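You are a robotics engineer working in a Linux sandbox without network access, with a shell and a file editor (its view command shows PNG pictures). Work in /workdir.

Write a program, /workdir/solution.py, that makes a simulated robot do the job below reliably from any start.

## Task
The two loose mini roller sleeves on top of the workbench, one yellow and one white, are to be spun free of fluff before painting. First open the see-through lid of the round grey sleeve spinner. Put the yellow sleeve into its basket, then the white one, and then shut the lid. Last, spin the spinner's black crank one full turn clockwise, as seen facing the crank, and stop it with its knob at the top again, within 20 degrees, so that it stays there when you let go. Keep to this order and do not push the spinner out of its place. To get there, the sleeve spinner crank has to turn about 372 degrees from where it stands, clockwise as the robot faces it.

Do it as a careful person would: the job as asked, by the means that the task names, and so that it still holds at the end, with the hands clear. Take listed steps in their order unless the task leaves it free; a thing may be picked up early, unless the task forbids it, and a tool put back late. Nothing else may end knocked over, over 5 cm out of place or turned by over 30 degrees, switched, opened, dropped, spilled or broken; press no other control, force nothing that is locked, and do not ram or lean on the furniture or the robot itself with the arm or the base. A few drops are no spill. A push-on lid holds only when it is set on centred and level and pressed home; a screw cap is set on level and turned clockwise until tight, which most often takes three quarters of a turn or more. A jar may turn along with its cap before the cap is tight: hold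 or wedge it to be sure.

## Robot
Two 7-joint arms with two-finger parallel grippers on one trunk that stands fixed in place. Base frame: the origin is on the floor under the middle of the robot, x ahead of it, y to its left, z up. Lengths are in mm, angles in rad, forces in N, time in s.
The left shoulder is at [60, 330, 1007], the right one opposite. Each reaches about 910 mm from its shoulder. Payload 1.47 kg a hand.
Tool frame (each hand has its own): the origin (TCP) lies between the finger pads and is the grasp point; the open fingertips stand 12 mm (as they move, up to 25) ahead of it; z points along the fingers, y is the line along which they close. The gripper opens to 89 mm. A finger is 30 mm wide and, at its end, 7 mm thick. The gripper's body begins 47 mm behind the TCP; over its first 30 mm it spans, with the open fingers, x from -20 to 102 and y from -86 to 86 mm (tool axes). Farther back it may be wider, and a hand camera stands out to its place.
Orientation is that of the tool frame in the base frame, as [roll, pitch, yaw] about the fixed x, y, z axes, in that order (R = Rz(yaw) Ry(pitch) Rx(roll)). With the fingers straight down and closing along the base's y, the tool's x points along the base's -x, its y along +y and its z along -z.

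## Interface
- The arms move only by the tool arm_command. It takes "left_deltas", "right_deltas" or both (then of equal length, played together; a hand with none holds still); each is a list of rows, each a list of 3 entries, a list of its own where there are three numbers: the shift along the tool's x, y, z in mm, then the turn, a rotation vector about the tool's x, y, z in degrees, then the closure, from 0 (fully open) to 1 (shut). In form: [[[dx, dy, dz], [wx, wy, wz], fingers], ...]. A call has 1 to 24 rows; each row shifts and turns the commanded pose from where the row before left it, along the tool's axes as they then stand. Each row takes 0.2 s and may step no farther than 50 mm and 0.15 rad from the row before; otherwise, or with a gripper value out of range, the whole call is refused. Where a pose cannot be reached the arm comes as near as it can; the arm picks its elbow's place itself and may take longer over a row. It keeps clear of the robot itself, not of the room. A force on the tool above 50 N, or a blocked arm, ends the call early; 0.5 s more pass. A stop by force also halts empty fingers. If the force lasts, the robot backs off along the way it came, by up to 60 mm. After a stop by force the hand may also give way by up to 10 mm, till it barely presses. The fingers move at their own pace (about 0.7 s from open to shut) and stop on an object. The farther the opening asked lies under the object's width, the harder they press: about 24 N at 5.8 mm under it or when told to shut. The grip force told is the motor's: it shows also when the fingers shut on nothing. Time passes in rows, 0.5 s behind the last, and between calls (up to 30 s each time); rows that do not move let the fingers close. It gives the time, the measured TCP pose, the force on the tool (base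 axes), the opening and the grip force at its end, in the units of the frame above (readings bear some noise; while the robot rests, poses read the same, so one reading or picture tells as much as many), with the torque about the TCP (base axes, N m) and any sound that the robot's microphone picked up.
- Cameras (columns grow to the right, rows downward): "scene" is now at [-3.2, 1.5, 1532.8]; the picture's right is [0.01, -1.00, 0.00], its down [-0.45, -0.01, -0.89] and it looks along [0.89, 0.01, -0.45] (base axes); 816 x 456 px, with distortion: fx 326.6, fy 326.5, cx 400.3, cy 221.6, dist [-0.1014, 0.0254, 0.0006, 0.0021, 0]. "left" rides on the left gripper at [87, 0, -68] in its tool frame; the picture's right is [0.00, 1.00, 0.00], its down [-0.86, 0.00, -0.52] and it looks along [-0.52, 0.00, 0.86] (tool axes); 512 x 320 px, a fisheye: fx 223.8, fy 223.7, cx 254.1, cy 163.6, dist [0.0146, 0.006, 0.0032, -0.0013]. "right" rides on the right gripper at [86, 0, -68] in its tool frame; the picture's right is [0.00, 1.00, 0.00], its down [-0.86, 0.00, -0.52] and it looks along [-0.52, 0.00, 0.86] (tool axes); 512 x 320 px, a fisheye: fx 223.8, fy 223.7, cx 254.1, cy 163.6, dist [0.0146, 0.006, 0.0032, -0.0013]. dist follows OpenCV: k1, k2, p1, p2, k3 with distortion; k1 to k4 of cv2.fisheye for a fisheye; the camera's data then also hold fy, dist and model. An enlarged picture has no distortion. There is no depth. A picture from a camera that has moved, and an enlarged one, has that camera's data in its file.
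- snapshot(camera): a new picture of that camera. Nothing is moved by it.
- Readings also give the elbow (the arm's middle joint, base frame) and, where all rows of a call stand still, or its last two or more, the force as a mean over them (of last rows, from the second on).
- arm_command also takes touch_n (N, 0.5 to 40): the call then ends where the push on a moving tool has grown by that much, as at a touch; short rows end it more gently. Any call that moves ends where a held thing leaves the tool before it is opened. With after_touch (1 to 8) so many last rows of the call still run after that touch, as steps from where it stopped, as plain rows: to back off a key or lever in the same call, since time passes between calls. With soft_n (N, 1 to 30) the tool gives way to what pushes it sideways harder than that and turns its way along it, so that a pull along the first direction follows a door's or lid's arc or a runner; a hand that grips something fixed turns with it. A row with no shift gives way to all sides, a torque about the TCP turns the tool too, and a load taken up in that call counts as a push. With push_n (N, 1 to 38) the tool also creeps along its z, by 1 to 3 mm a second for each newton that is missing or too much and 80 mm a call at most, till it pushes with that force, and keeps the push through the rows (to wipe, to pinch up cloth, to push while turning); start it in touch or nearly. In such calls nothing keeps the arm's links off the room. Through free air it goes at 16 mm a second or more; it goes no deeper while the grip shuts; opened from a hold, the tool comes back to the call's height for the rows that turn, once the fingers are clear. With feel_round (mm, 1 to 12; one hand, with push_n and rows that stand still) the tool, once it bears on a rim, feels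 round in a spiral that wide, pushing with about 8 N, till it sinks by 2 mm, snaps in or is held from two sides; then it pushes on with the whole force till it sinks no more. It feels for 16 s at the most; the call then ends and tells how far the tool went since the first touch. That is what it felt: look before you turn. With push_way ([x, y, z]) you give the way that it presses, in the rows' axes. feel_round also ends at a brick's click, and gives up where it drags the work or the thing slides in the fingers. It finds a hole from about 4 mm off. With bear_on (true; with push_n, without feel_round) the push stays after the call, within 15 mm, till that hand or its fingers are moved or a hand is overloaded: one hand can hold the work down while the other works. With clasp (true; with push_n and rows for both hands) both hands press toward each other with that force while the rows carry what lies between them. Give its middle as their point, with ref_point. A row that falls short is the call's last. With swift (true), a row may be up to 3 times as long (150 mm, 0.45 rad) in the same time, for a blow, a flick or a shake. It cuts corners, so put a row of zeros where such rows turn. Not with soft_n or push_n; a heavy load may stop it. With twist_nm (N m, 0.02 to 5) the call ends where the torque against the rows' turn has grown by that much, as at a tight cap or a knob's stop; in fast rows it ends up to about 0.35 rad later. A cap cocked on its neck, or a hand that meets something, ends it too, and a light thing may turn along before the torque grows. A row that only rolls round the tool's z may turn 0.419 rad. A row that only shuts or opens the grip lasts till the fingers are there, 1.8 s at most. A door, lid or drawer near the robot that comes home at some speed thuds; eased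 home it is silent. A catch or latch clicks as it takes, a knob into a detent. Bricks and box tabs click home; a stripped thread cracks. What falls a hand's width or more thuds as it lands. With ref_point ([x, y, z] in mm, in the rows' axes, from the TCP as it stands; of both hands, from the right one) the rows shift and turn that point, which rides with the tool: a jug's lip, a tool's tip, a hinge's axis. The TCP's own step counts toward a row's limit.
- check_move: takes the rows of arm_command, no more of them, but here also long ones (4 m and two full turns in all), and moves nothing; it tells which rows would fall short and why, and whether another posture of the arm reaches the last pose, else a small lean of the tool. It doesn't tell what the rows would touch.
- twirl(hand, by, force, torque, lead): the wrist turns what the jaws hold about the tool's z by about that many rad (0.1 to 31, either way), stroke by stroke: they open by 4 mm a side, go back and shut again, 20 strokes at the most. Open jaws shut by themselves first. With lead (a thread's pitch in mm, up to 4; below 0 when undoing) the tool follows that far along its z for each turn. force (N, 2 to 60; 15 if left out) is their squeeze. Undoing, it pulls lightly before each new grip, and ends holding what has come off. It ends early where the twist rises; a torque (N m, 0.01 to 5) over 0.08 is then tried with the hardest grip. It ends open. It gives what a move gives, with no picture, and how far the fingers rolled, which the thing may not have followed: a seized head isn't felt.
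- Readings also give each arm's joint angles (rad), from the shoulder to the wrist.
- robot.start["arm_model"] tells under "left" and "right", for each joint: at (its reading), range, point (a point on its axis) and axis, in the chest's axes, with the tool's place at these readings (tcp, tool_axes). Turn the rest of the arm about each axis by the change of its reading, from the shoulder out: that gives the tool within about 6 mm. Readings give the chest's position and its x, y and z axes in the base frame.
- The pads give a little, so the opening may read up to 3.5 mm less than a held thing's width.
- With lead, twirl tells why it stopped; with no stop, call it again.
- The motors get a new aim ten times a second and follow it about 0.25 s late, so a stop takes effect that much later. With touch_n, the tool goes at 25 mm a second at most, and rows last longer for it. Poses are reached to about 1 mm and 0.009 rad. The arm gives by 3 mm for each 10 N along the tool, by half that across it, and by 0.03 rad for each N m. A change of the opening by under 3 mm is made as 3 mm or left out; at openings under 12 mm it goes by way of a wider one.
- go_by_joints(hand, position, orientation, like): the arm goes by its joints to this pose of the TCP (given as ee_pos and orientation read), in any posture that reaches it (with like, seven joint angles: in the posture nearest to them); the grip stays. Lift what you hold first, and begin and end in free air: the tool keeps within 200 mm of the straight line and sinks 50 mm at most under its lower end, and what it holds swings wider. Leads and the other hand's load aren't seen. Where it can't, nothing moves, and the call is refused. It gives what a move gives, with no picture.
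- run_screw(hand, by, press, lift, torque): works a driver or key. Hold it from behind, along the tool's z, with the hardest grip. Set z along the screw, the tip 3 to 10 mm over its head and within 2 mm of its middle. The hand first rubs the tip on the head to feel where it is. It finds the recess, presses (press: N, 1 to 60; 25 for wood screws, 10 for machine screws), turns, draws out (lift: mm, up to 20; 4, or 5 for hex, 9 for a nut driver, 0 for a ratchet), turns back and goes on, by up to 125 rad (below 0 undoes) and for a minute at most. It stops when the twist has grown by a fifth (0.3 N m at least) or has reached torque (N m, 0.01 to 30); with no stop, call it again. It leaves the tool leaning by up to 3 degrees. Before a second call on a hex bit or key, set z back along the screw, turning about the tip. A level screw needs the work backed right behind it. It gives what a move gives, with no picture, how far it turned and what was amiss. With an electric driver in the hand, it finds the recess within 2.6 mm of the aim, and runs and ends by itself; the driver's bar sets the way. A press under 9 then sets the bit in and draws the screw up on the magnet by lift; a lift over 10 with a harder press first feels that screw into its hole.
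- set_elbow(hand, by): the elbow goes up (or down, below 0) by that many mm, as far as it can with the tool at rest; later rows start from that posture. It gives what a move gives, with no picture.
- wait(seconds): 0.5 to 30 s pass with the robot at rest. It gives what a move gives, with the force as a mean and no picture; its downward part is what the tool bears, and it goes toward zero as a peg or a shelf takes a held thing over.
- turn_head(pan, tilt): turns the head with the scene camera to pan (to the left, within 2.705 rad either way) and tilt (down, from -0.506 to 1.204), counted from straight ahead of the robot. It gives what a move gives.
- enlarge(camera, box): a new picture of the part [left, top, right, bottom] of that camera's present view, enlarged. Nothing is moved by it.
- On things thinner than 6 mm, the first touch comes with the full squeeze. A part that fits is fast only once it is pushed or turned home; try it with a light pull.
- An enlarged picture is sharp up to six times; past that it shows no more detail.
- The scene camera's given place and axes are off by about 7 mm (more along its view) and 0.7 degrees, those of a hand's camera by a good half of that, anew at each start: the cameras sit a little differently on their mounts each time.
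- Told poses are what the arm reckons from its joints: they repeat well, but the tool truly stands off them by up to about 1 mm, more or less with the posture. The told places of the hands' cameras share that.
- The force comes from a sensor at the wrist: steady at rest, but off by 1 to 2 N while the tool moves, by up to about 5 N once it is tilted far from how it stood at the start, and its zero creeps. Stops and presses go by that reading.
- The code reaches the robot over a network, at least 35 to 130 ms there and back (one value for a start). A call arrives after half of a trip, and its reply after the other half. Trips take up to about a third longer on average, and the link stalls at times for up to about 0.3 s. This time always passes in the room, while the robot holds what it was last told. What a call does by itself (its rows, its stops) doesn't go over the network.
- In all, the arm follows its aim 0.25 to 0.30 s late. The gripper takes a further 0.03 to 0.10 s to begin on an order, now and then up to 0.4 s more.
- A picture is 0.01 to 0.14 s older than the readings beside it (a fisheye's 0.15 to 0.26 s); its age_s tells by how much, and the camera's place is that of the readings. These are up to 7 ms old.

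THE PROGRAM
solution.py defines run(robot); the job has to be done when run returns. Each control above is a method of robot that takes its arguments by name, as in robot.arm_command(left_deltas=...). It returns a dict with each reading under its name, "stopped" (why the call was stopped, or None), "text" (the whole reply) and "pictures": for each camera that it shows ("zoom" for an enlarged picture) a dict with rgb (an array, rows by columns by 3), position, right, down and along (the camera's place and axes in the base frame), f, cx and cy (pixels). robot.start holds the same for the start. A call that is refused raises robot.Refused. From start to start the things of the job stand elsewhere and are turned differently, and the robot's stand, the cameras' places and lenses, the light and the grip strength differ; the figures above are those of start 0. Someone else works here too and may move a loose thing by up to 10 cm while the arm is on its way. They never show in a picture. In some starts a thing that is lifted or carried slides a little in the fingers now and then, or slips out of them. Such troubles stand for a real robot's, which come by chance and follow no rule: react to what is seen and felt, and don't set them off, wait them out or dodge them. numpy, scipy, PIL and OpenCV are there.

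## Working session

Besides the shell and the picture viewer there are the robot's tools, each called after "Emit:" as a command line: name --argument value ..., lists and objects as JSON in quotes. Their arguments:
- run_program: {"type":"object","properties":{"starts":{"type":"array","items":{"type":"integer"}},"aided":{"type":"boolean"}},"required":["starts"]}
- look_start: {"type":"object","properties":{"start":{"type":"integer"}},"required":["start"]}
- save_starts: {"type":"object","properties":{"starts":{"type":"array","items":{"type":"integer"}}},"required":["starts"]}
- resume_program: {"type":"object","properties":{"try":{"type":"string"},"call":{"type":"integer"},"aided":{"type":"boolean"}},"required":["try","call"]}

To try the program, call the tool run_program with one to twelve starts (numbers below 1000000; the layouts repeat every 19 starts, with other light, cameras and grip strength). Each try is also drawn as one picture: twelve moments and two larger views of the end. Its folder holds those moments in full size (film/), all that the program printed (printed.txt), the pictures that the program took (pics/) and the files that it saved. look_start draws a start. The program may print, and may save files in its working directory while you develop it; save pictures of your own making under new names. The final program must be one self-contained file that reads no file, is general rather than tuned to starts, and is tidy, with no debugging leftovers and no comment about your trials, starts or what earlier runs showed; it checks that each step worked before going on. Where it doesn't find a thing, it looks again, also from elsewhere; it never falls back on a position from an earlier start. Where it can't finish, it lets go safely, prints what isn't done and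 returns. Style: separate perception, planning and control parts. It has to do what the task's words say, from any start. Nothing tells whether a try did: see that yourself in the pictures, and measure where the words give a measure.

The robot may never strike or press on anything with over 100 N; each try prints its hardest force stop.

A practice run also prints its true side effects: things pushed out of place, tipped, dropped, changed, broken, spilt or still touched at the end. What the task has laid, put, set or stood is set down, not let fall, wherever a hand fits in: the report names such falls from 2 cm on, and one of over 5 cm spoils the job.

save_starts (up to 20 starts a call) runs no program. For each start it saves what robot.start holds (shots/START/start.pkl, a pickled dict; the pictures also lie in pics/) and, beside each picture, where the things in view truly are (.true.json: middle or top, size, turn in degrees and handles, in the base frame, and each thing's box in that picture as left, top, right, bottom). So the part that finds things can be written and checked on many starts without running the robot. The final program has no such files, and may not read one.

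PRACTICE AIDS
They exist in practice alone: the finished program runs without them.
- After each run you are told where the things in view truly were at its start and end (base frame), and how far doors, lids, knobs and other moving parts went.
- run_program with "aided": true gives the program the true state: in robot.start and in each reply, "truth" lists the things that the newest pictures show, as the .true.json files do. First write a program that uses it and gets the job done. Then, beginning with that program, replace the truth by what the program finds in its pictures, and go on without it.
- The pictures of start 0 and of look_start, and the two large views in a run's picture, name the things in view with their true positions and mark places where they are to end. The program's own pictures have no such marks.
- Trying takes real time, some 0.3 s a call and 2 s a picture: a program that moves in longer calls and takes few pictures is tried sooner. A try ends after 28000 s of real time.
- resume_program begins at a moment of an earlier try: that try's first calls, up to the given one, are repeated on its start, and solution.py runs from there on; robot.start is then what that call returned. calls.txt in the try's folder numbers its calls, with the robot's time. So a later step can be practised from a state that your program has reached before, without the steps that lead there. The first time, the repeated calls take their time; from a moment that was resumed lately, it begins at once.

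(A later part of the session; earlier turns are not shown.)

```bash
cd /workdir && cat src/30_plan.py
```

```text
# ======================================================================================================
# Planning: room to move in
# ======================================================================================================

def build_hand_balls():
    """Balls that cover a hand: x, y, z, radius, and the share by which each follows its finger."""
    balls = []
    for side in (-1, 1):
        finger = [(x, 3.5, -3.5, 3.5) for x in (-11.5, 0, 11.5)]
        finger += [(x, 5.5, z, 5.5) for x in (-10, 0, 10) for z in (-15, -26, -37)]
        finger += [(x, y, z, 9) for x in (-5, 5) for y, z in ((12, -47), (24, -58))]
        balls += [(x, side * y, z, r, side, 1) for x, y, z, r in finger]
        balls += [(0, side * 43, -72, 9, side * 0.75, 1), (0, side * 52, -72, 9, side * 0.2, 0)]
    body = [(x, y, -55, 8) for x in (-14, 14) for y in (-38, -19, 0, 19, 38)]
    body += [(x, y, -70, 14) for x in (-10, 10) for y in (-34, -11, 11, 34)]
    body += [(0, y, -95, 28) for y in (-20, 0, 20)] + [(0, y, -125, 34) for y in (-10, 10)]
    body += [(0, 0, z, 40) for z in (-160, -200, -240, -280)] + [(0, 42, -162, 10)]
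    body += [(-50, y, z, 8) for y in (-10, 10) for z in (-87, -100, -113)]
    body += [(89, 0, -82, 21), (65, 0, -102, 9), (45, 0, -116, 9)]
    return np.array(balls + [(*ball, 0, 0) for ball in body], float)


HAND_BALLS = build_hand_balls()


def hand_balls(opening):
    """Centres, in the tool frame, of the hand's balls at one opening or at several."""
    opening = np.asarray(opening, float)[..., None]
    x, y, z, _, sideways, forward = HAND_BALLS.T
    return np.stack([x + 0 * opening, y + sideways * opening / 2, z + forward * fingertip_reach(opening)], -1)


def sleeve_balls(sleeve):
    """Centres and radii of balls that cover a sleeve."""
    across = axes_from(sleeve.axis, X if abs(sleeve.axis[0]) < 0.9 else Y)
    rim = level(np.arange(8) * pi / 4) @ across.T * (SLEEVE_RADIUS - 3)
    rims = np.concatenate([rim + sleeve.axis * end * (SLEEVE_HALF - 3) for end in (-1, 1)])
    core = np.linspace(-32, 32, 6)[:, None] * sleeve.axis
    return sleeve.centre + np.concatenate([rims, core]), np.r_[[3.5] * len(rims), [SLEEVE_RADIUS] * len(core)]


@dataclass(frozen=True)
class Room:
    """What a hand has to keep clear of. The part that it works on is left out."""
    spinner: Spinner
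    sleeves: tuple = ()
    with_lid: bool = True
    with_knob: bool = True
    headroom: float = 0.0

    def distance(self, points):
        own = self.spinner.to_own(points)
        radius, height = np.hypot(own[..., 0], own[..., 1]), own[..., 2]
        outside = radius - BAND_RADIUS
        gaps = [height, slab_distance(height - self.headroom, BASE_LOW[0] - 100 - own[..., 0]),
                box_distance(own, BASE_LOW, BASE_HIGH),
                box_distance(own, HINGE_LOW, HINGE_HIGH), slab_distance(outside, height - BASKET_FLOOR),
                rod_distance(own, CRANK_AXIS + X * (CRANK_FRONT + 10), X, CRANK_RADIUS + 10, 10)]
        for inside, top in ((DRUM_INSIDE, DRUM_TOP), (BASKET_INSIDE, BASKET_TOP), (RIB_INSIDE, RIB_TOP)):
            gaps.append(slab_distance(np.maximum(inside - radius, outside), height - top))
        if self.with_lid:
            shut = swing_with_lid(own, -self.spinner.lid)
            gaps += [rod_distance(shut, Z * (LID_TOP - 4), Z, LID_RADIUS, 4), box_distance(shut, TAB_LOW, TAB_HIGH)]
        if self.with_knob:
            middle = knob_place(self.spinner.crank, (KNOB_ROOT + KNOB_END) / 2)
            gaps.append(rod_distance(own, middle, X, KNOB_RADIUS, (KNOB_ROOT - KNOB_END) / 2))
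        gaps += [rod_distance(points, s.centre, s.axis, SLEEVE_RADIUS, SLEEVE_HALF) for s in self.sleeves]
        return np.minimum.reduce(gaps)

    def gap(self, places, axes, centres, radii):
        """Least distance of balls that ride on the tool, for each pose of the tool."""
        points = places[..., None, :] + centres @ np.swapaxes(axes, -1, -2)
        return (self.distance(points) - radii).min(-1)

    def hand_gap(self, path):
        places, axes, openings = (np.array(part) for part in zip(*path))
        return self.gap(places, axes, hand_balls(openings), HAND_BALLS[:, 3]).min()

    def load_gap(self, path, load):
        """Least distance of a held sleeve, which is given in the tool frame."""
        places, axes, _ = (np.array(part) for part in zip(*path))
        return self.gap(places, axes, *sleeve_balls(load)).min()


# ======================================================================================================
# Planning: postures of an arm
# ======================================================================================================

LONGEST_STRETCH = 641.0
WRIST_BEHIND_TCP, WRIST_OFFSET = 247.0, 76.0
NECK_RADIUS, NECK_TOP, HOUSING_OFFSET, HOUSING_RADIUS = 70.0, 1620.0, 65.0, 76.0
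OWN_SHOULDER_RADIUS, OTHER_SHOULDER_RADIUS = 58.0, 76.0
COARSE_HAND = np.array([[0, 0, -20, 55], [0, 0, -90, 55], [0, 0, -170, 45], [0, 0, -260, 45], [89, 0, -82, 25],
                        [-45, 0, -100, 20]])
PARKED = np.array([0.35, -1.0, -0.55, 1.45, -0.5, 2.4, -1.2])  # out to the side, clear of the scene camera's view


class Chain:
    """An arm's kinematics, for many sets of joint angles at once."""

    def __init__(self, start, side):
        model = start["arm_model"][side]
        self.chest, chest_axes = np.array(start["chest position"], float), np.array(start["chest axes"], float)
        self.home = np.array(model["at"], float)
        self.low, self.high = np.array(model["range"], float).T
        self.points = np.array(model["point"]) @ chest_axes + self.chest
        self.pivots = unit(np.array(model["axis"]) @ chest_axes)
        self.tcp = np.array(model["tcp"]) @ chest_axes + self.chest
        tool = np.array(model["tool_axes"]) @ chest_axes
        self.tool = axes_from(tool[2], tool[0])
        self.crosses = np.cross(np.eye(3), self.pivots[:, None])
        self.shoulder = self.points[1]
        self.ball_links, self.ball_points, self.ball_radii = self.build_balls()

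    def build_balls(self):
        """Balls that cover the links; the elbow's comes first and the wrist's second."""
        shoulder, upper, elbow, wrist = self.points[1:5]
        forearm = self.pivots[4] * (self.pivots[4] @ (elbow - wrist))
        balls = [(2, elbow, 95), (4, wrist, 55), (2, (shoulder + upper) / 2, 75), (2, upper, 75)]
        balls += [(3, wrist + share * forearm, 62) for share in (0.4, 0.6, 0.8, 1.0)]
        balls += [(4, wrist + share * forearm + side * self.pivots[5], 48)
                  for share in (0, 0.2) for side in (-45, 45)]
        return (np.array(part) for part in zip(*balls))

    def links(self, joints):
        """Rotation and shift of each link from where it lies at the home posture."""
        angles = np.reshape(joints, (-1, 7)) - self.home
        rotation, shift, rotations, shifts = np.eye(3), 0.0, [], []
        for angle, cross, point in zip(angles.T[..., None, None], self.crosses, self.points):
            turned = rotation @ (np.eye(3) + np.sin(angle) * cross + (1 - np.cos(angle)) * (cross @ cross))
            shift, rotation = shift + (rotation - turned) @ point, turned
            rotations.append(rotation)
            shifts.append(shift)
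        return np.stack(rotations, 1), np.stack(shifts, 1)

    def pose(self, joints):
        rotations, shifts = self.links(joints)
        return rotations[:, 6] @ self.tcp + shifts[:, 6], rotations[:, 6] @ self.tool

    def balls(self, joints):
        rotations, shifts = self.links(joints)
        return np.einsum("nkab,kb->nka", rotations[:, self.ball_links], self.ball_points) + shifts[:, self.ball_links]

    def pose_and_jacobian(self, joints):
        """The Jacobian comes transposed, with shifts in units of 300 mm."""
        rotations, shifts = self.links(joints)
        place = rotations[:, 6] @ self.tcp + shifts[:, 6]
        pivots = np.einsum("njab,jb->nja", rotations, self.pivots)
        points = np.einsum("njab,jb->nja", rotations, self.points) + shifts
        jacobian = np.concatenate([np.cross(pivots, place[:, None] - points) / 300, pivots], 2)
        return place, rotations[:, 6] @ self.tool, jacobian

    def solve(self, places, axes, joints, steps, shy=0.0):
        """Joint angles near the given ones that reach the poses, and which do. Shy ones leave their limits."""
        middle, half = (self.low + self.high) / 2, (self.high - self.low) / 2
        for step in range(steps + 1):
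            place, tool, jacobian = self.pose_and_jacobian(joints)
            error = np.concatenate([(places - place) / 300,
                                    Rotation.from_matrix(axes @ np.swapaxes(tool, 1, 2)).as_rotvec()], 1)
            if step == steps:
                return joints, np.linalg.norm(error, axis=1) < 0.004
            drift = -shy * (step < steps - 5) * ((joints - middle) / half) ** 5
            wanted = error - np.einsum("nja,nj->na", jacobian, drift)
            damped = np.swapaxes(jacobian, 1, 2) @ jacobian + 5e-4 * np.eye(6)
            change = drift + (jacobian @ np.linalg.solve(damped, wanted[..., None]))[..., 0]
            change /= np.maximum(1, np.abs(change).max(1, keepdims=True) / 0.5)
            joints = np.clip(joints + change, self.low, self.high)

    def stretch(self, path):
        """The least length from shoulder to wrist that the farthest waypoint calls for."""
        places, axes, _ = (np.array(part) for part in zip(*path))
        offset = places - WRIST_BEHIND_TCP * axes[:, :, 2] - self.shoulder
        along = np.einsum("nk,nk->n", offset, axes[:, :, 2])
        across = np.sqrt(np.maximum((offset ** 2).sum(1) - along ** 2, 0))
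        return np.hypot(along, across - WRIST_OFFSET).max()

    def housing(self, joints):
        """Where the motor that stands out of the shoulder is."""
        return self.shoulder + self.links(joints)[0][:, 0] @ self.pivots[1] * HOUSING_OFFSET * self.pivots[0, 2]


SAFE_GAP, HEADROOM, HINDMOST = 35.0, 130.0, -70.0
STRAYS = np.concatenate([level(np.arange(count) * 2 * pi / count) * radius - Z * 50
                         for count, radius in ((1, 0), (7, 50), (13, 95), (19, 140))])
Plan = namedtuple("Plan", "cost side path joints detail")
Option = namedtuple("Option", "cost path detail", defaults=(None,))


class Planner:
    """Chooses an arm and a posture for a path of the tool, and finds a way there. The other arm is parked."""

    def __init__(self, start):
        self.chains = {side: Chain(start, side) for side in SIDES}
        self.random = np.random.default_rng(0)

    def body_gap(self, side, joints):
        """Least distance of an arm's forearm and hand from the rest of the robot."""
        chain, other = self.chains[side], self.chains[SIDES[1 - SIDES.index(side)]]
        place, axes = chain.pose(joints)
        outer = chain.ball_links >= 3
        hand = place[:, None] + COARSE_HAND[:, :3] @ np.swapaxes(axes, 1, 2)
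        points = np.concatenate([chain.balls(joints)[:, outer], hand], 1)
        radii = np.r_[chain.ball_radii[outer], COARSE_HAND[:, 3]]
        gaps = [rod_distance(points, shoulder * [1, 1, 0], Z, radius, shoulder[2] + 70) for shoulder, radius
                in ((chain.shoulder, OWN_SHOULDER_RADIUS), (other.shoulder, OTHER_SHOULDER_RADIUS))]
        gaps.append(rod_distance(points, chain.chest * [1, 1, 0], Z, NECK_RADIUS, NECK_TOP))
        balls = [*zip(other.balls(PARKED)[0], other.ball_radii), (other.housing(PARKED), HOUSING_RADIUS),
                 (chain.housing(joints)[:, None], HOUSING_RADIUS)]
        gaps += [np.linalg.norm(points - centre, axis=-1) - radius for centre, radius in balls]
        return (np.minimum.reduce(gaps) - radii).min(1)

    def posture_cost(self, side, joints, room):
        """Grows near joint limits, obstacles and singular postures and with a low elbow; infinite where unfit."""
        chain = self.chains[side]
        balls = chain.balls(joints)
        margin = np.minimum(joints - chain.low, chain.high - joints).min(1)
        gap = np.minimum((room.distance(balls) - chain.ball_radii).min(1), self.body_gap(side, joints))
        stretch = np.linalg.norm(balls[:, 1] - chain.shoulder, axis=1)
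        elbow = balls[:, 0, 2] - chain.shoulder[2]
        agility = np.linalg.svd(chain.pose_and_jacobian(joints)[2], compute_uv=False)[:, -1]
        cost = (3 * np.maximum(0.45 - margin, 0) + np.maximum(50 - gap, 0) / 50 + np.maximum(130 - elbow, 0) / 150
                + np.maximum(stretch - 615, 0) / 40 + 4 * np.maximum(0.2 - agility, 0))
        return np.where((margin > 0.1) & (gap > 5) & (stretch < LONGEST_STRETCH + 2), cost, np.inf)

    def choose(self, side, options, room, now, batch=16):
        """The cheapest plan among options with paths of equal length, or None."""
        chain = self.chains[side]
        options = sorted((o for o in options if chain.stretch(o.path) < LONGEST_STRETCH), key=lambda o: o.cost)
        best = None
        for first in range(0, len(options), batch):
            if best and best.cost < options[first].cost + 0.6 + 0.01 * first:
                break
            plan = self.choose_among(side, options[first:first + batch], room, now)
            if plan and (best is None or plan.cost < best.cost):
                best = plan
        return best

    def choose_among(self, side, options, room, now, seeds=40):
        chain = self.chains[side]
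        owner = np.repeat(np.arange(len(options)), seeds)
        places = np.array([[w.place for w in o.path] for o in options])
        axes = np.array([[w.axes for w in o.path] for o in options])
        joints = self.random.uniform([0, -1.2, -1.2, 0.8, -2.6, -1.2, -2.8], [0, 0.8, 1.2, 2.4, 2.6, 2.2, 2.8],
                                     (len(owner), 7))
        bearing = np.array([heading_of(p - chain.shoulder) for p in places[:, 0]])
        joints[:, 0] = bearing[owner] * chain.pivots[0, 2] + self.random.normal(0, 0.7, len(owner))
        joints[::seeds] = now
        joints, reached = chain.solve(places[owner, 0], axes[owner, 0], joints, 45, shy=0.2)
        tracks, worst = joints[:, None], np.zeros(len(owner))
        for index in range(places.shape[1]):
            if index:
                joints, reached = chain.solve(places[owner, index], axes[owner, index], tracks[:, -1], 8)
                reached &= np.abs(joints - tracks[:, -1]).max(1) < 1.0
                tracks = np.concatenate([tracks, joints[:, None]], 1)
            worst = np.maximum(worst, self.posture_cost(side, joints, room))
            fit = reached & np.isfinite(worst)
            if not fit.any():
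                return None
            owner, tracks, worst = owner[fit], tracks[fit], worst[fit]
        cost = (np.array([o.cost for o in options])[owner] + worst + 0.04 * np.abs(tracks[:, 0] - now).sum(1)
                + 0.03 * np.abs(np.diff(tracks[..., :6], axis=1)).sum((1, 2)))
        best = int(np.argmin(cost))
        option = options[owner[best]]
        return Plan(cost[best], side, option.path, tracks[best], option.detail)
< truncated lines 265-287 >
... for heading, rise in product(np.arange(12) * pi / 6, (0.2, 0.6, 1.1))])
        joints = np.tile(joints, (len(ways), 1))
        first_gap = self.free_gap(side, joints[:1], room, opening, load)[0]
        best = (np.inf, joints[0])
        for distance in range(0, 450, 20):
            joints, fit = chain.solve(place + ways * distance, axes, joints, 6)
            fit &= self.free_gap(side, joints, room, opening, load) > min(first_gap - 6 + distance / 12, SAFE_GAP)
            if not fit.any():
                break
            ways, joints = ways[fit], joints[fit]
            cost = (distance / 250 + np.minimum(self.posture_cost(side, joints, room), 10) / 3
                    + np.maximum(SAFE_GAP + 10 - self.leeway(side, joints, room, opening, load), 0) / 12)
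            best = min(best, (cost.min(), joints[cost.argmin()]), key=lambda pair: pair[0])
        return best[1]

    def route(self, side, now, goal, room, opening, load):
        """Postures with leeway to pass on straight lines in joint space, ending with the goal."""
        chain, ends = self.chains[side], np.array([now, goal])
        need_at_ends = self.leeway(side, ends, room, opening, load) - 8

        def advance(a, b):
            """The last free posture on the line from a to b, and whether that is b."""
            line = np.linspace(a, b, int(np.abs(b - a).max() / 0.05) + 3)
            need = np.minimum(need_at_ends + 45 * np.abs(line[:, None] - ends).max(2), SAFE_GAP).min(1)
            free = self.leeway(side, line, room, opening, load) >= need
            return (b, True) if free.all() else (line[int(0.7 * np.argmin(free))], False)

        def grow(tree, target):
            branch = min(tree, key=lambda way: np.linalg.norm(way[-1] - target))
            end, arrived = advance(branch[-1], target)
            tree.append(branch + [end])
            return arrived

        def straighten(way):
            for index in range(len(way) - 1, 1, -1):
                if advance(way[0], way[index])[1]:
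                    return [way[index], *straighten(way[index:])]
            return way[1:2] and [way[1], *straighten(way[1:])]

        if advance(now, goal)[1]:
            return [goal]
        trees, ways = ([[now]], [[goal]]), []
        for index in range(1500):
            growing, other = trees[index % 2], trees[1 - index % 2]
            spread = self.random.uniform(0.1, 0.4 + min(index / 500, 0.6))
            target = now + self.random.uniform() * (goal - now) + self.random.normal(0, spread, 7)
            grow(growing, np.clip(target, chain.low + 0.2, chain.high - 0.2))
            if grow(other, growing[-1][-1]):
                ways.append(straighten(trees[0][-1] + trees[1][-1][-2::-1]))
                if len(ways) > 5:
                    break
        if not ways:
            raise Trouble(f"no free way was found for the {side} arm")
        return min(ways, key=lambda way: np.linalg.norm(np.diff([now, *way], axis=0), axis=1).sum())


# ======================================================================================================
# Planning: paths of the tool
# ======================================================================================================

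def at_fingertips(tips, axes, opening):
    """The waypoint that puts the middle between the fingertips at a point."""
    return Waypoint(tips - axes[:, 2] * fingertip_reach(opening), axes, opening)


def backed_off(waypoint, distance, opening=None):
    return Waypoint(waypoint.place - waypoint.axes[:, 2] * distance, waypoint.axes, opening or waypoint.opening)


def between(a, b, share):
    return Waypoint(a.place + share * (b.place - a.place), a.axes @ turn(turn_between(a.axes, b.axes), share),
                    a.opening + share * (b.opening - a.opening))


def look_options(room, target, distance, heading, elevation, roll=0.0):
    """Poses from which a hand camera sees a target above its fingers, as nearly as can be from the given angles."""
    options = []
    for offsets in np.radians(list(product(range(-60, 61, 15), (-15, 0, 15, 30), (-20, 0, 20)))):
        toward, down, rolled = np.array([heading, elevation, roll]) + offsets
        along = level(toward) * cos(down) - Z * sin(down)
        axes = axes_from(along, level(toward) * sin(down) + Z * cos(down)) @ turn(Z, rolled) @ turn(Y, CAMERA_PITCH)
        path = [Waypoint(target - along * distance - axes @ CAMERA_PLACE, axes, FULL_OPENING)]
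        if room.hand_gap(path) > 45:
            options.append(Option(1.5 * np.linalg.norm(offsets), path))
    return options


TAB_FORK, TAB_CLEAR = 20.0, 46.0


def lid_waypoint(spinner, slant, lid, opening=TAB_FORK):
    """The tab lies loosely between the pads; the fingers point along the hinge, slanted toward the drum."""
    axes = axes_from([cos(slant), -sin(slant), 0], Y + X * sin(slant))
    tips = np.array([6 * cos(slant), BAND_RADIUS + 5 + FINGER_HALF_WIDTH * cos(slant), HINGE[2]])
    return at_fingertips(spinner.to_base(swing_with_lid(tips, lid)), spinner.axes @ turn(X, lid) @ axes, opening)


def lid_path(spinner, slants, goal):
    """Stand-off, the arc from the lid's angle to the goal, and a stand-off again; slants are at shut and open."""
    arc = [lid_waypoint(spinner, np.interp(lid, [0, LID_OPEN], slants), lid)
           for lid in np.linspace(spinner.lid, goal, 11)]
    return [backed_off(arc[0], 75, TAB_CLEAR), *arc, backed_off(arc[-1], 75, TAB_CLEAR)]


def lid_options(room, goal):
    options = []
    for slants in np.radians(list(product((0, 8, 20, 35, 50, 65), (0, 8, 20, 35)))):
        path = lid_path(room.spinner, slants, goal)
        if replace(room, with_lid=False).hand_gap(path) > 2:
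            options.append(Option(0.6 * np.abs(slants - radians(8)).sum(), path, slants))
    return options


KNOB_PLAY, KNOB_CLEAR, KNOB_INSERTION = 3.0, 22.0, 32.0
KNOB_SKIN = np.array([[x, KNOB_RADIUS * cos(a), KNOB_RADIUS * sin(a)]
                      for x in np.arange(KNOB_END, KNOB_ROOT, 1.5) for a in np.arange(24) * pi / 12])
Fork = namedtuple("Fork", "dip swerve sway lag")


def crank_waypoint(spinner, fork, crank, play=KNOB_PLAY):
    """The knob lies loosely between the pads.

    The knob is fixed to the crank, so it would roll out of a firm grip. The hand rolls along with the crank
    instead, within the fork's lag, so that a pad always faces the knob's way; near the bench it stays level.
    """
    from_bottom = crank - pi
    roll = from_bottom - fork.lag * np.tanh(from_bottom / fork.lag)
    along = level(fork.swerve - fork.sway * sin(crank)) * cos(fork.dip) - Z * sin(fork.dip)
    axes = axes_from(along, Z) @ turn(Z, roll)
    tips = knob_place(crank, KNOB_END + KNOB_INSERTION)
    skin = (KNOB_SKIN + knob_place(crank, 0) - tips) @ axes
    for depth in range(0, -20, -1):
        held = skin[skin[:, 2] < depth, :2]
        low, high = held.min(0), held.max(0)
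        middle, opening = np.r_[(low + high) / 2, depth], high[1] - low[1] + 2 * play
        foremost = tips[0] + axes[0] @ middle + np.abs(axes[0, :2]) @ [FINGER_HALF_WIDTH, opening / 2 + 7]
        if foremost < CRANK_FRONT - 3:
            break
    tips = tips + axes @ middle
    lowest = tips[2] - FINGER_HALF_WIDTH * abs(axes[2, 0]) - (opening / 2 + 7) * abs(axes[2, 1])
    if lowest < 6:
        tips = tips + axes[:, 0] * (6 - lowest) / axes[2, 0]
    return at_fingertips(spinner.to_base(tips), spinner.axes @ axes, opening)


def crank_at(spinner, waypoint, near):
    """The angle of a crank whose knob lies between the fingertips."""
    tips = waypoint.place + waypoint.axes[:, 2] * (fingertip_reach(waypoint.opening) - KNOB_INSERTION / 2)
    _, left, up = spinner.to_own(tips) - CRANK_AXIS
    return near + wrap(np.arctan2(-left, up) - near)


def crank_path(spinner, fork, begin, end):
    """Stand-off, a stroke of the crank, and a stand-off again."""
    count = ceil(abs(end - begin) / radians(19)) + 1
    arc = [crank_waypoint(spinner, fork, crank) for crank in np.linspace(begin, end, max(count, 2))]
    first, last = (backed_off(w, 85, w.opening + KNOB_CLEAR) for w in (arc[0], arc[-1]))
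    return [first, *arc, last]


def knob_overlap(spinner, waypoint, way):
    """How far the finger that pushes the knob along a way, given in the spinner's frame, lies along the knob."""
    across = spinner.axes.T @ waypoint.axes[:, 1]
    tips = spinner.to_own(waypoint.place + waypoint.axes[:, 2] * fingertip_reach(waypoint.opening))
    return tips[0] - np.sign(across @ way) * across[0] * waypoint.opening / 2 - KNOB_END


def crank_options(room, begin, end):
    options = []
    for angles in product((26, 34, 42), (0, -12, 12, -24, 24, -34, 34, -42, 42, -50, 50), (0, 12, 20), (30, 42)):
        fork = Fork(*np.radians(angles))
        path = crank_path(room.spinner, fork, begin, end)
        overlap = np.inf
        for waypoint, crank in zip(path[1:-1], np.linspace(begin, end, len(path) - 2)):
            way = np.sign(end - begin) * np.array([0, -cos(crank), -sin(crank)])
            if way[2] > -0.4:
                overlap = min(overlap, knob_overlap(room.spinner, waypoint, way))
            else:
                overlap = min(overlap, knob_overlap(room.spinner, waypoint, -way) + 8)
        if overlap > 0 and replace(room, with_knob=False).hand_gap(path) > 3:
            options.append(Option((max(24 - overlap, 0) / 14) ** 2 + fork.lag + fork.sway - radians(30), path, fork))
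    return options


SLEEVE_WIDTH, SLEEVE_CLEAR, SLEEVE_RELEASE = 2 * SLEEVE_RADIUS, 70.0, 47.0
GRIP_DEPTH, GRIP_PAST_AXIS = 30.0, 6.0
GRIP_TILTS = np.radians([10, 20, 25, 30, 35, 40, 45, 55, 65, 75])


def held_sleeve(tilt):
    """A sleeve in the tool frame, held at one end and at an angle to the fingers; its axis points to that end."""
    axis, ahead = X * sin(tilt) - Z * cos(tilt), X * cos(tilt) + Z * sin(tilt)
    tips = Z * fingertip_reach(SLEEVE_WIDTH)
    return Sleeve(tips - ahead * GRIP_PAST_AXIS * np.sign(tilt) - axis * (SLEEVE_HALF - GRIP_DEPTH), axis)


def holding(load, centre, axis, ahead, opening=SLEEVE_WIDTH):
    """The waypoint that gives a held sleeve a centre and an axis, with the hand's camera to the side ahead."""
    axes = axes_from(axis, ahead) @ axes_from(load.axis, X + Z * 0.5).T
    return Waypoint(centre - axes @ load.centre, axes, opening)


def pick_path(sleeve, tilt, ahead, opening):
    """Stand-off, the grasp, and the lift."""
    grasp = holding(held_sleeve(tilt), sleeve.centre, sleeve.axis, ahead, opening)
    lifted = Waypoint(grasp.place + Z * 60 - unit(grasp.axes[:, 2] * [1, 1, 0]) * 25, grasp.axes, SLEEVE_WIDTH)
    return [backed_off(grasp, 95), backed_off(grasp, 45), grasp, lifted]


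def pick_options(room, sleeve, shoulder, tilts):
    """Ways to take a sleeve that is not among the room's; tilts maps each angle of grip to its cost."""
    bearing = heading_of(sleeve.centre - shoulder)
    if sleeve.upright:
        stances = [(sleeve, level(bearing + s), 0.5 * abs(s)) for s in np.radians(np.arange(-90, 91, 15))]
    else:
        stances = [(replace(sleeve, axis=end * sleeve.axis), Z, 0.0) for end in (-1, 1)]
    options = []
    for (stance, ahead, cost), (tilt, tilt_cost), opening in product(stances, tilts.items(), (SLEEVE_CLEAR, 54.0)):
        path = pick_path(stance, tilt, ahead, opening)
        gap = min(room.hand_gap(path), room.load_gap(path[-1:], held_sleeve(tilt)))
        if gap > 3:
            cost_of_gap = max(25 - gap, 0) / 20 + (SLEEVE_CLEAR - opening) / 50
            options.append(Option(cost + tilt_cost + cost_of_gap, path, (tilt, ahead, opening, stance)))
    return options


Drop = namedtuple("Drop", "foot heading lean swing short rise")
HOVER = 28.0


def place_path(load, drop):
    """High over the spot, down to a hover, standing on the spot, and away with open fingers.

    The sleeve comes swung foot first and short of its spot where the arm would not reach otherwise.
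    """
    ahead = level(drop.heading)

    def standing(foot, lean, opening=SLEEVE_WIDTH):
        axis = Z * cos(lean) - ahead * sin(lean)
        centre = foot + axis * SLEEVE_HALF + Z * SLEEVE_RADIUS * abs(sin(lean))
        return holding(load, centre, axis, ahead, opening)

    over = standing(drop.foot + Z * drop.rise - ahead * drop.short, drop.lean + drop.swing)
    hover, down = standing(drop.foot + Z * HOVER, drop.lean), standing(drop.foot, drop.lean, SLEEVE_RELEASE)
    return [over, *(between(over, hover, share) for share in (0.25, 0.5, 0.75)), hover, down,
            backed_off(down, 40), backed_off(down, 120)]


def basket_options(room, load, chain, leave_room, count=500):
    """Ways to stand a held sleeve in the basket; the first one goes to the far side to leave room."""
    random = np.random.default_rng(0)
    bearing = heading_of(room.spinner.origin - chain.shoulder)
    options = []
    for _ in range(count):
        forward = random.uniform(20, 36) if leave_room else random.uniform(-36, 36)
        sideways = random.normal(0, 5 if leave_room else 12)
        foot = room.spinner.origin + level(bearing) * forward + level(bearing + pi / 2) * sideways + Z * BASKET_FLOOR
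        swerve = random.normal(0, 0.2)
        lean = random.choice([0, 0, radians(random.uniform(-9, 9))])
        drop = Drop(foot, bearing + swerve, lean, radians(random.choice([0, 0, 10, 20, 30])), random.uniform(0, 45),
                    DRUM_TOP - BASKET_FLOOR + 35)
        if any(s.upright and np.linalg.norm((s.centre - foot)[:2]) < SLEEVE_WIDTH + 5 for s in room.sleeves):
            continue
        path = place_path(load, drop)
        stretch = chain.stretch(path)
        if stretch > LONGEST_STRETCH:
            continue
        gap = min(room.hand_gap(path), room.load_gap(path[:5], load))
        if gap > 4:
            cost = (max(16 - gap, 0) / 6 + 4 * abs(lean) + 0.4 * drop.swing + 0.3 * abs(swerve)
                    + max(stretch - 615, 0) / 80 + leave_room * max(30 - forward, 0) / 15)
            options.append(Option(cost, path, drop))
    return options


def relay_spots(spinner, shoulders):
    """Spots beside the spinner for setting a sleeve down to take it anew, handiest first."""
    spots = spinner.to_base([(x, y, 0) for x in range(-140, 61, 20) for y in range(220, 421, 20)])
    reach = np.linalg.norm(spots[:, None, :2] - shoulders[:, :2], axis=2)
    awkward = np.abs(reach.min(1) - 480) + 0.5 * np.maximum(reach.max(1) - 680, 0)
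    return spots[np.argsort(awkward)]


def bench_options(room, load, chain, spots):
    """Ways to stand a held sleeve on one of the spots, the earlier the better."""
    options = []
    for (rank, foot), swerve in product(enumerate(spots[:30]), np.radians([0, -20, 20, -40, 40])):
        drop = Drop(foot, heading_of(foot - chain.shoulder) + swerve, 0.0, 0.0, 0.0, 80.0)
        path = place_path(load, drop)
        if min(room.hand_gap(path), room.load_gap(path[:5], load)) > 20:
            options.append(Option(0.03 * rank + 0.5 * abs(swerve), path, drop))
    return options
```

```bash
cd /workdir && cat src/40_control.py src/50_job.py; cat dev/build.sh; cat dev/hooks.py
```

```text
# ======================================================================================================
# Control
# ======================================================================================================

MOST_ROWS = 24
LONGEST_LEG = np.array([0.55, 0.55, 0.65, 0.65, 0.8, 0.8, 1.1])


class Arm:
    """Moves one arm and its fingers. Every move starts from the measured pose."""

    def __init__(self, robot, side, chain):
        self.robot, self.side, self.chain = robot, side, chain
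        self.read(robot.start)
        self.opening = self.width

    def read(self, reply):
        self.place = np.array(reply[f"{self.side}_ee_pos"], float)
        self.axes = Rotation.from_euler("xyz", reply[f"{self.side}_orientation"]).as_matrix()
        self.joints = np.array(reply[f"{self.side}_joint angles"], float)
        self.width = reply[f"{self.side}_grip_width"]
        self.stopped = reply["stopped"]

    @property
    def pose(self):
        return Waypoint(self.place, self.axes, self.width)

    def rest(self):
        self.read(self.robot.wait(seconds=0.5))

    def rows(self, path, step, swing, opening):
        """Rows through the waypoints, with their openings unless one is given for all."""
        points = [Waypoint(self.place, self.axes, self.opening)]
        for waypoint in path:
            last = points[-1]
            count = ceil(max(np.linalg.norm(waypoint.place - last.place) / step,
                             np.linalg.norm(turn_between(last.axes, waypoint.axes)) / swing, 1))
            points += [between(last, waypoint, (index + 1) / count) for index in range(count)]
        return [[(a.axes.T @ (b.place - a.place)).tolist(), np.degrees(turn_between(a.axes, b.axes)).tolist(),
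                 float(np.clip(1 - (b.opening if opening is None else opening) / FULL_OPENING, 0, 1))]
                for a, b in zip(points, points[1:])]

    def can_follow(self, path):
        rows = self.rows(path, np.inf, np.inf, self.opening)
        return "every row is in reach" in self.robot.check_move(**{f"{self.side}_deltas": rows})["text"]

    def follow(self, path, step=25.0, swing=0.1, opening=None, touch=None):
        """Runs through the waypoints, and tells whether it got to the last one."""
        rows = self.rows(path, step, swing, opening)
        guard = {"touch_n": touch} if touch else {}
        for first in range(0, len(rows), MOST_ROWS):
            self.read(self.robot.arm_command(**{f"{self.side}_deltas": rows[first:first + MOST_ROWS]}, **guard))
            if self.stopped:
                self.opening = self.width if opening is None else opening
                return False
        self.opening = path[-1].opening if opening is None else opening
        return (np.linalg.norm(path[-1].place - self.place) < 5
                and np.linalg.norm(turn_between(self.axes, path[-1].axes)) < 0.05)

    def grip(self, opening):
        """Drives the fingers to an opening, and tells the one at which they stand."""
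        self.follow([self.pose] * 2, opening=opening)
        return self.width

    def back_off(self, distance):
        self.follow([backed_off(self.pose, distance)], opening=self.opening)

    def glide(self, postures):
        """Takes the tool along straight lines through its poses at the postures."""
        poses = zip(*self.chain.pose(postures))
        self.follow([Waypoint(*pose, self.opening) for pose in poses], 30, 0.12, self.opening)
        self.check_unhindered()

    def travel(self, postures):
        """Goes through the postures by the joints, in short legs, and tells whether the arm kept to them."""
        for goal in postures:
            count = ceil((np.abs(goal - self.joints) / LONGEST_LEG).max() + 1e-6)
            for joints in np.linspace(self.joints, goal, count + 1)[1:]:
                self.go_to_posture(joints)
                if np.abs(self.joints - joints).max() > 0.7:
                    return False
        return True

    def go_to_posture(self, joints):
        place, axes = (part[0] for part in self.chain.pose(joints))
        try:
            self.read(self.robot.go_by_joints(hand=self.side, position=place.tolist(), like=joints.tolist(),
                                              orientation=Rotation.from_matrix(axes).as_euler("xyz").tolist()))
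            self.check_unhindered()
        except self.robot.Refused:
            self.glide(np.linspace(self.joints, joints, 5)[1:])

    def check_unhindered(self):
        if self.stopped:
            raise Trouble(f"the {self.side} arm was stopped on its way: {self.stopped}")
# ======================================================================================================
# The job
# ======================================================================================================

TRIES = 5
SURVEY_ANGLES = np.radians([(-35, 55, -45), (35, 55, 45), (0, 35, 0)])
SQUEEZED_SLEEVE = 10.0
FULL_TURN, CRANK_TOLERANCE = 2 * pi, radians(6)


class Job:
    def __init__(self, robot):
        self.planner = Planner(robot.start)
        self.arms = {side: Arm(robot, side, self.planner.chains[side]) for side in SIDES}
        self.eyes = Eyes(robot)
        self.spinner = None
        self.sleeves = {}
        self.load = None
        self.tried = Counter()

    def steps(self):
        return [("finding the spinner", self.survey),
                ("opening the lid", lambda: self.swing_lid(LID_OPEN)),
                ("putting the yellow sleeve in", lambda: self.put_in("yellow")),
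                ("putting the white sleeve in", lambda: self.put_in("white")),
                ("shutting the lid", lambda: self.swing_lid(0.0)),
                ("turning the crank", self.turn_crank)]

    # ---- getting about

    def room(self, without=None):
        return Room(self.spinner, tuple(sleeve for colour, sleeve in self.sleeves.items() if colour != without))

    def best_plan(self, options_for, room):
        """The cheapest plan of either arm, or None; options_for gives the options of an arm's chain."""
        plans = [self.planner.choose(side, options_for(arm.chain), room, arm.joints) for side, arm in self.arms.items()]
        return min(filter(None, plans), key=lambda plan: plan.cost, default=None)

    def fresh_plan(self, options, room, purpose):
        """Like best_plan, but an option that has been tried for this purpose before costs more."""
        options = [o._replace(cost=o.cost + self.tried[purpose, tuple(o.detail)]) for o in options]
        plan = self.best_plan(lambda chain: options, room)
        if plan:
            self.tried[purpose, tuple(plan.detail)] += 1
        return plan

    def move(self, arm, goal):
        """Withdraws along a straight line, crosses over by the joints, and comes in along a straight line."""
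        if np.abs(goal - arm.joints).max() < 0.2:
            return
        setting = (self.room(), arm.width, self.load)
        way_out, way_in = (self.planner.lobby(arm.side, joints, *setting) for joints in (arm.joints, goal))
        if np.abs(way_out - arm.joints).max() > 0.01:
            arm.glide(way_out)
        if not any(arm.travel(self.planner.route(arm.side, arm.joints, way_in, *setting)) for _ in range(TRIES)):
            raise Trouble(f"the {arm.side} arm does not keep to its way")
        if np.abs(way_in - goal).max() > 0.01:
            arm.glide(goal)

    def park(self, sides=SIDES):
        for side in sides:
            self.move(self.arms[side], PARKED)

    def go_to_start(self, plan):
        """Takes the plan's arm to the plan's first waypoint."""
        arm = self.arms[plan.side]
        self.park([side for side in SIDES if side != plan.side])
        self.move(arm, plan.joints[0])
        arm.follow(plan.path[:1], opening=0.0 if self.load else plan.path[0].opening)
        return arm

    # ---- looking

    def survey(self):
        """Finds the spinner, then sees it from several sides, which also shows how the cameras sit."""
        for arm in self.arms.values():
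            arm.travel([PARKED])
        self.spinner, view = self.eyes.find_spinner()
        self.note_sleeves()
        views = [view]
        for side, (heading, elevation, roll) in product(SIDES, SURVEY_ANGLES):
            room, middle = self.room(), self.spinner.origin + Z * 110
            options = look_options(room, middle, 400, self.spinner.yaw + heading, elevation, roll)
            plan = self.planner.choose(side, options, room, self.arms[side].joints)
            if plan:
                arm = self.go_to_start(plan)
                views.append(self.eyes.hand_view(arm, middle, 230))
        self.spinner = self.eyes.calibrate(views, self.spinner)

    def note_sleeves(self):
        self.sleeves.update(self.eyes.find_sleeves(self.spinner))

    def overlook(self):
        """Clears the view and takes stock with the scene camera."""
        self.park()
        self.spinner = self.eyes.track_from_head(self.spinner)
        self.note_sleeves()

    def spinner_as_planned(self, arm):
        """Looks at the spinner with a hand camera, and tells whether it is about where it was."""
        before = self.spinner
        self.spinner = self.eyes.track_from_hand(arm, before)
        return (np.linalg.norm(self.spinner.origin - before.origin) < 10 and abs(self.spinner.yaw - before.yaw) < 0.06
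                and abs(self.spinner.crank - before.crank) < 0.25 and abs(self.spinner.lid - before.lid) < 0.1)

    # ---- the lid

    def swing_lid(self, goal):
        for _ in range(TRIES):
            self.overlook()
            if abs(self.spinner.lid - goal) < (radians(9) if goal else radians(1.5)):
                return
            room = self.room()
            for end in (goal, (goal + self.spinner.lid) / 2):
                plan = self.fresh_plan(lid_options(room, end), replace(room, with_lid=False), ("lid", goal))
                if plan:
                    self.carry_lid(plan, end)
                    break
            else:
                raise Trouble("the lid is out of reach")
        raise Trouble("the lid does not stay where it is put")

    def carry_lid(self, plan, end):
        arm = self.go_to_start(plan)
        if not self.spinner_as_planned(arm):
            return
        stand_off, first, *arc, away = lid_path(self.spinner, plan.detail, end)
        if not arm.can_follow([stand_off, first, *arc]):
            return
        if arm.follow([stand_off, first], opening=TAB_CLEAR, touch=8):
            arm.grip(TAB_FORK)
            if arm.follow(arc, step=15, swing=0.06):
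                self.spinner = replace(self.spinner, lid=end)
                if end == 0:
                    arm.follow([lid_waypoint(self.spinner, plan.detail[0], radians(-2.5))], step=2, touch=5)
                    arm.follow(arc[-1:])
        arm.grip(TAB_CLEAR)
        arm.back_off(75)

    # ---- the sleeves

    def in_basket(self, colour):
        return colour in self.sleeves and np.hypot(*self.spinner.to_own(self.sleeves[colour].centre)[:2]) < DRUM_INSIDE

    def put_in(self, colour):
        for _ in range(2 * TRIES):
            self.overlook()
            if self.in_basket(colour):
                return
            plan, direct = self.plan_pick(colour)
            arm = self.go_to_start(plan)
            if self.pick(arm, colour, plan):
                self.set_down(arm, colour, direct)
        raise Trouble(f"the {colour} sleeve could not be brought into the basket")

    def plan_basket(self, side, load, colour, count=500):
        room, arm = self.room(without=colour), self.arms[side]
        options = basket_options(room, load, arm.chain, colour == COLOURS[0], count)
        return self.planner.choose(side, options, room, arm.joints)

    def plan_pick(self, colour):
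        """A plan for taking a sleeve, and whether that grip will do for the basket."""
        room, sleeve = self.room(without=colour), self.sleeves[colour]
        costs = {}
        for side, arm in self.arms.items():
            plans = {tilt: self.plan_basket(side, held_sleeve(tilt), colour, 200) for tilt in GRIP_TILTS[:7]}
            costs[arm.chain] = {tilt: plan.cost for tilt, plan in plans.items() if plan}
        plan = self.best_plan(lambda chain: pick_options(room, sleeve, chain.shoulder, costs[chain]), room)
        if plan:
            return plan, True
        any_tilt = {tilt: abs(tilt - radians(35)) for tilt in GRIP_TILTS}
        plan = self.best_plan(lambda chain: pick_options(room, sleeve, chain.shoulder, any_tilt), room)
        if plan is None:
            raise Trouble(f"the {colour} sleeve is out of reach")
        return plan, False

    def pick(self, arm, colour, plan):
        """Closes in on a sleeve with a look at each stop, and tells whether it is held and lifted."""
        tilt, ahead, opening, sleeve = plan.detail
        for stop in (1, 2):
            seen = self.eyes.sleeve_from_hand(arm, colour, sleeve, self.spinner)
            if seen is None or np.linalg.norm(seen.centre - sleeve.centre) > 12:
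                arm.follow(plan.path[:1])
                return False
            sleeve = seen
            path = pick_path(sleeve, tilt, ahead, opening)
            if not arm.follow(path[stop:stop + 1], step=15):
                arm.back_off(70)
                return False
        if arm.grip(0.0) < SQUEEZED_SLEEVE:
            arm.grip(opening)
            arm.back_off(95)
            return False
        del self.sleeves[colour]
        self.load = held_sleeve(tilt)
        arm.follow(path[3:], step=15, opening=0.0)
        return self.still_held(arm, colour)

    def still_held(self, arm, colour):
        """Sees how the sleeve lies in the fingers now; opens them if it is gone."""
        arm.rest()
        held = arm.width > SQUEEZED_SLEEVE
        self.load = self.eyes.load_in_hand(arm, colour, self.load) if held else None
        if not held:
            arm.grip(SLEEVE_RELEASE)
        return held

    def plan_bench(self, side, load):
        room, arm = self.room(), self.arms[side]
        shoulders = np.array([chain.shoulder for chain in self.planner.chains.values()])
        spots = self.eyes.bare_spots(relay_spots(self.spinner, shoulders))
        return self.planner.choose(side, bench_options(room, load, arm.chain, spots), room, arm.joints)

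    def set_down(self, arm, colour, into_basket):
        """Stands the held sleeve in the basket, or on the bench where it has to be taken anew."""
        plan = (into_basket and self.plan_basket(arm.side, self.load, colour)) or self.plan_bench(arm.side, self.load)
        if plan is None:
            raise Trouble(f"there is no way to set the {colour} sleeve down")
        drop = plan.detail
        self.go_to_start(plan)
        if not self.still_held(arm, colour):
            return
        self.spinner_as_planned(arm)
        arm.follow(place_path(self.load, drop)[:5], step=15, opening=0.0, touch=6)
        if self.still_held(arm, colour):
            down = place_path(self.load, drop)[5]
            arm.follow([down._replace(place=down.place - Z * 12)], step=2, opening=0.0, touch=3)
            arm.grip(SLEEVE_RELEASE)
            self.sleeves[colour], self.load = Sleeve(drop.foot + Z * SLEEVE_HALF, Z), None
        arm.follow([backed_off(arm.pose, 40), backed_off(arm.pose, 120)], step=15, opening=SLEEVE_RELEASE)
        self.eyes.hand_view(arm, drop.foot + Z * SLEEVE_HALF, 120)

    # ---- the crank

    def turn_crank(self):
        """Turns the crank in two strokes. It rests only at the bottom and at the top, so it is let go only there."""
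        for _ in range(2 * TRIES):
            self.overlook()
            begin = self.spinner.crank
            if abs(FULL_TURN - begin) < CRANK_TOLERANCE:
                return
            end = min(pi * np.floor(begin / pi + 1.3), FULL_TURN)
            whole_turns = FULL_TURN * np.floor((begin + end) / 2 / FULL_TURN)
            room = self.room()
            plan = self.fresh_plan(crank_options(room, begin - whole_turns, end - whole_turns), room, ("crank", end))
            if plan is None:
                raise Trouble("the crank is out of reach")
            self.stroke(plan, end, whole_turns)
        raise Trouble("the crank does not stay at the top")

    def stroke(self, plan, end, whole_turns):
        arm = self.go_to_start(plan)
        if not self.spinner_as_planned(arm):
            return
        stand_off, first, *arc, away = crank_path(self.spinner, plan.detail, self.spinner.crank - whole_turns,
                                                  end - whole_turns)
        if not arm.can_follow([stand_off, first, *arc]):
            return
        if arm.follow([stand_off, first], opening=stand_off.opening, touch=8):
            arm.grip(first.opening)
            arm.follow(arc[:-1], step=6, swing=0.12, touch=14) and arm.follow(arc[-1:], step=2, touch=14)
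            arm.rest()
            self.spinner = replace(self.spinner, crank=crank_at(self.spinner, arm.pose, (self.spinner.crank + end) / 2))
        arm.grip(arm.opening + KNOB_CLEAR)
        arm.back_off(85)
        self.spinner_as_planned(arm)

    def let_go(self):
        pass


def run(robot):
    job = Job(robot)
    steps = job.steps()
    for index, (_, step) in enumerate(steps):
        try:
            step()
        except (Trouble, robot.Refused) as trouble:
            print(f"Not done: {', '.join(name for name, _ in steps[index:])}. Reason: {trouble}.")
            job.let_go()
            return
    print("Done: both sleeves are in the spinner, its lid is shut and its crank has gone round once.")
#!/bin/bash
# build.sh stub|dev|final
cd /workdir
join() { for f in "$@"; do cat $f; printf '\n\n'; done; }
case $1 in
 stub) join src/00_common.py dev/stub.py src/30_plan.py src/40_control.py src/50_job.py dev/hooks.py > solution.py;;
 dev) join src/*.py dev/hooks.py > solution.py;;
 final) join src/*.py | python3 -c "import sys; sys.stdout.write(sys.stdin.read().rstrip()+'\n')" > solution.py;;
esac
python3 -c "import ast; ast.parse(open('solution.py').read())" && wc -l solution.py


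# ---------------- development hooks
import json, time, sys
np.set_printoptions(precision=2, suppress=True, linewidth=200)
def brief(truth):
    out=[]
    for t in truth or []:
        n=t['name'].split()[-1]
        if n=='sleeve': out.append(f"sl{[round(v) for v in t['centre']]}t{t.get('tilt')}")
        elif n=='spinner': out.append(f"sp{[round(v) for v in t['centre']]}y{t.get('yaw')}")
        elif n in('lid','crank'): out.append(f"{n}{t['now']}")
    return ' '.join(out)
import builtins
LOG=open('log.txt','w'); _print=builtins.print
def print(*a):
    t=' '.join(map(str,a)); LOG.write(t+'\n'); LOG.flush()
    if t.startswith(('Done','Not done','NOTE')) or 'REFUSED' in t: _print(t[:300])
class Proxy:
    def __init__(s, robot):
        s.r=robot; s.start=robot.start; s.Refused=robot.Refused; s.n=0; s.truth=robot.start.get('truth'); s.last=robot.start; s.log=[]; s.t0=time.process_time()
    def __getattr__(s, name):
        def call(**kw):
            f=sys._getframe(1); who=[]
            while f and len(who)<6:
                who.append(f.f_code.co_name); f=f.f_back
            who='<'.join(w for w in who if w not in('<lambda>','run','_run','<module>'))
            s.n+=1
            try: o=getattr(s.r,name)(**kw)
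            except s.Refused as e:
                print(s.n,name,who,'REFUSED',e); raise
            if o.get('truth') is not None: s.truth=o['truth']
            if 'left_ee_pos' in o: s.last=o
            side=kw.get('hand') or ('left' if 'left_deltas' in kw else 'right' if 'right_deltas' in kw else None)
            line=f"{s.n} t={o.get('t')} cpu={time.process_time()-s.t0:.0f} {name} {who}"
            if name=='check_move': line+=' '+o['text'][:300].replace('\n',' ')
            elif side:
                line+=f" {side[0]} p={o[side+'_ee_pos']} F={o[side+'_contact_force']} w={o[side+'_grip_width']} q={np.array(o[side+'_joint angles'])}"
                if name=='go_by_joints': line+=f" dq={np.abs(np.array(o[side+'_joint angles'])-kw['like']).max():.2f}"
            if o.get('stopped'): line+=' STOPPED '+o['stopped']
            for k in o:
                if 'sound' in k and o[k]: line+=f' SOUND {o[k]}'
            if name in('snapshot','enlarge'):
                line+=' '+brief(o.get('truth'))
                s.log.append(dict(n=s.n,call=name,who=who,kw={k:(v if isinstance(v,str) else list(map(float,v))) for k,v in kw.items()},truth=o.get('truth'),
                    state={k:v for k,v in s.last.items() if k.startswith(('left','right','head'))}))
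                json.dump(s.log,open('log.json','w'),default=lambda a:np.asarray(a).tolist())
            LOG.write(line+'\n'); LOG.flush()
            if 'STOPPED' in line and 'as much as was asked' not in line or 'SOUND' in line: _print(line[:260])
            return o
        return call
_run=run
_gts=Job.go_to_start
def gts(self,plan):
    d=plan.detail
    if isinstance(d,Drop): d=(d.foot.round(),np.degrees(d[1:4]).round(),round(d.short))
    elif isinstance(d,(Fork,np.ndarray)): d=np.degrees(d).round()
    elif d: d=(round(np.degrees(d[0])),d[1],d[2])
    print('PLAN',plan.side,round(plan.cost,2),d,plan.joints[0],plan.joints[-2] if len(plan.joints)>1 else '')
    a=_gts(self,plan)
    print('ARRIVED dq=%.2f balls=%.0f'%(np.abs(a.joints-plan.joints[0]).max(),np.linalg.norm(a.chain.balls(a.joints)-a.chain.balls(plan.joints[0]),axis=2).max()))
    return a
Job.go_to_start=gts
def run(robot):
    _run(Proxy(robot))
```

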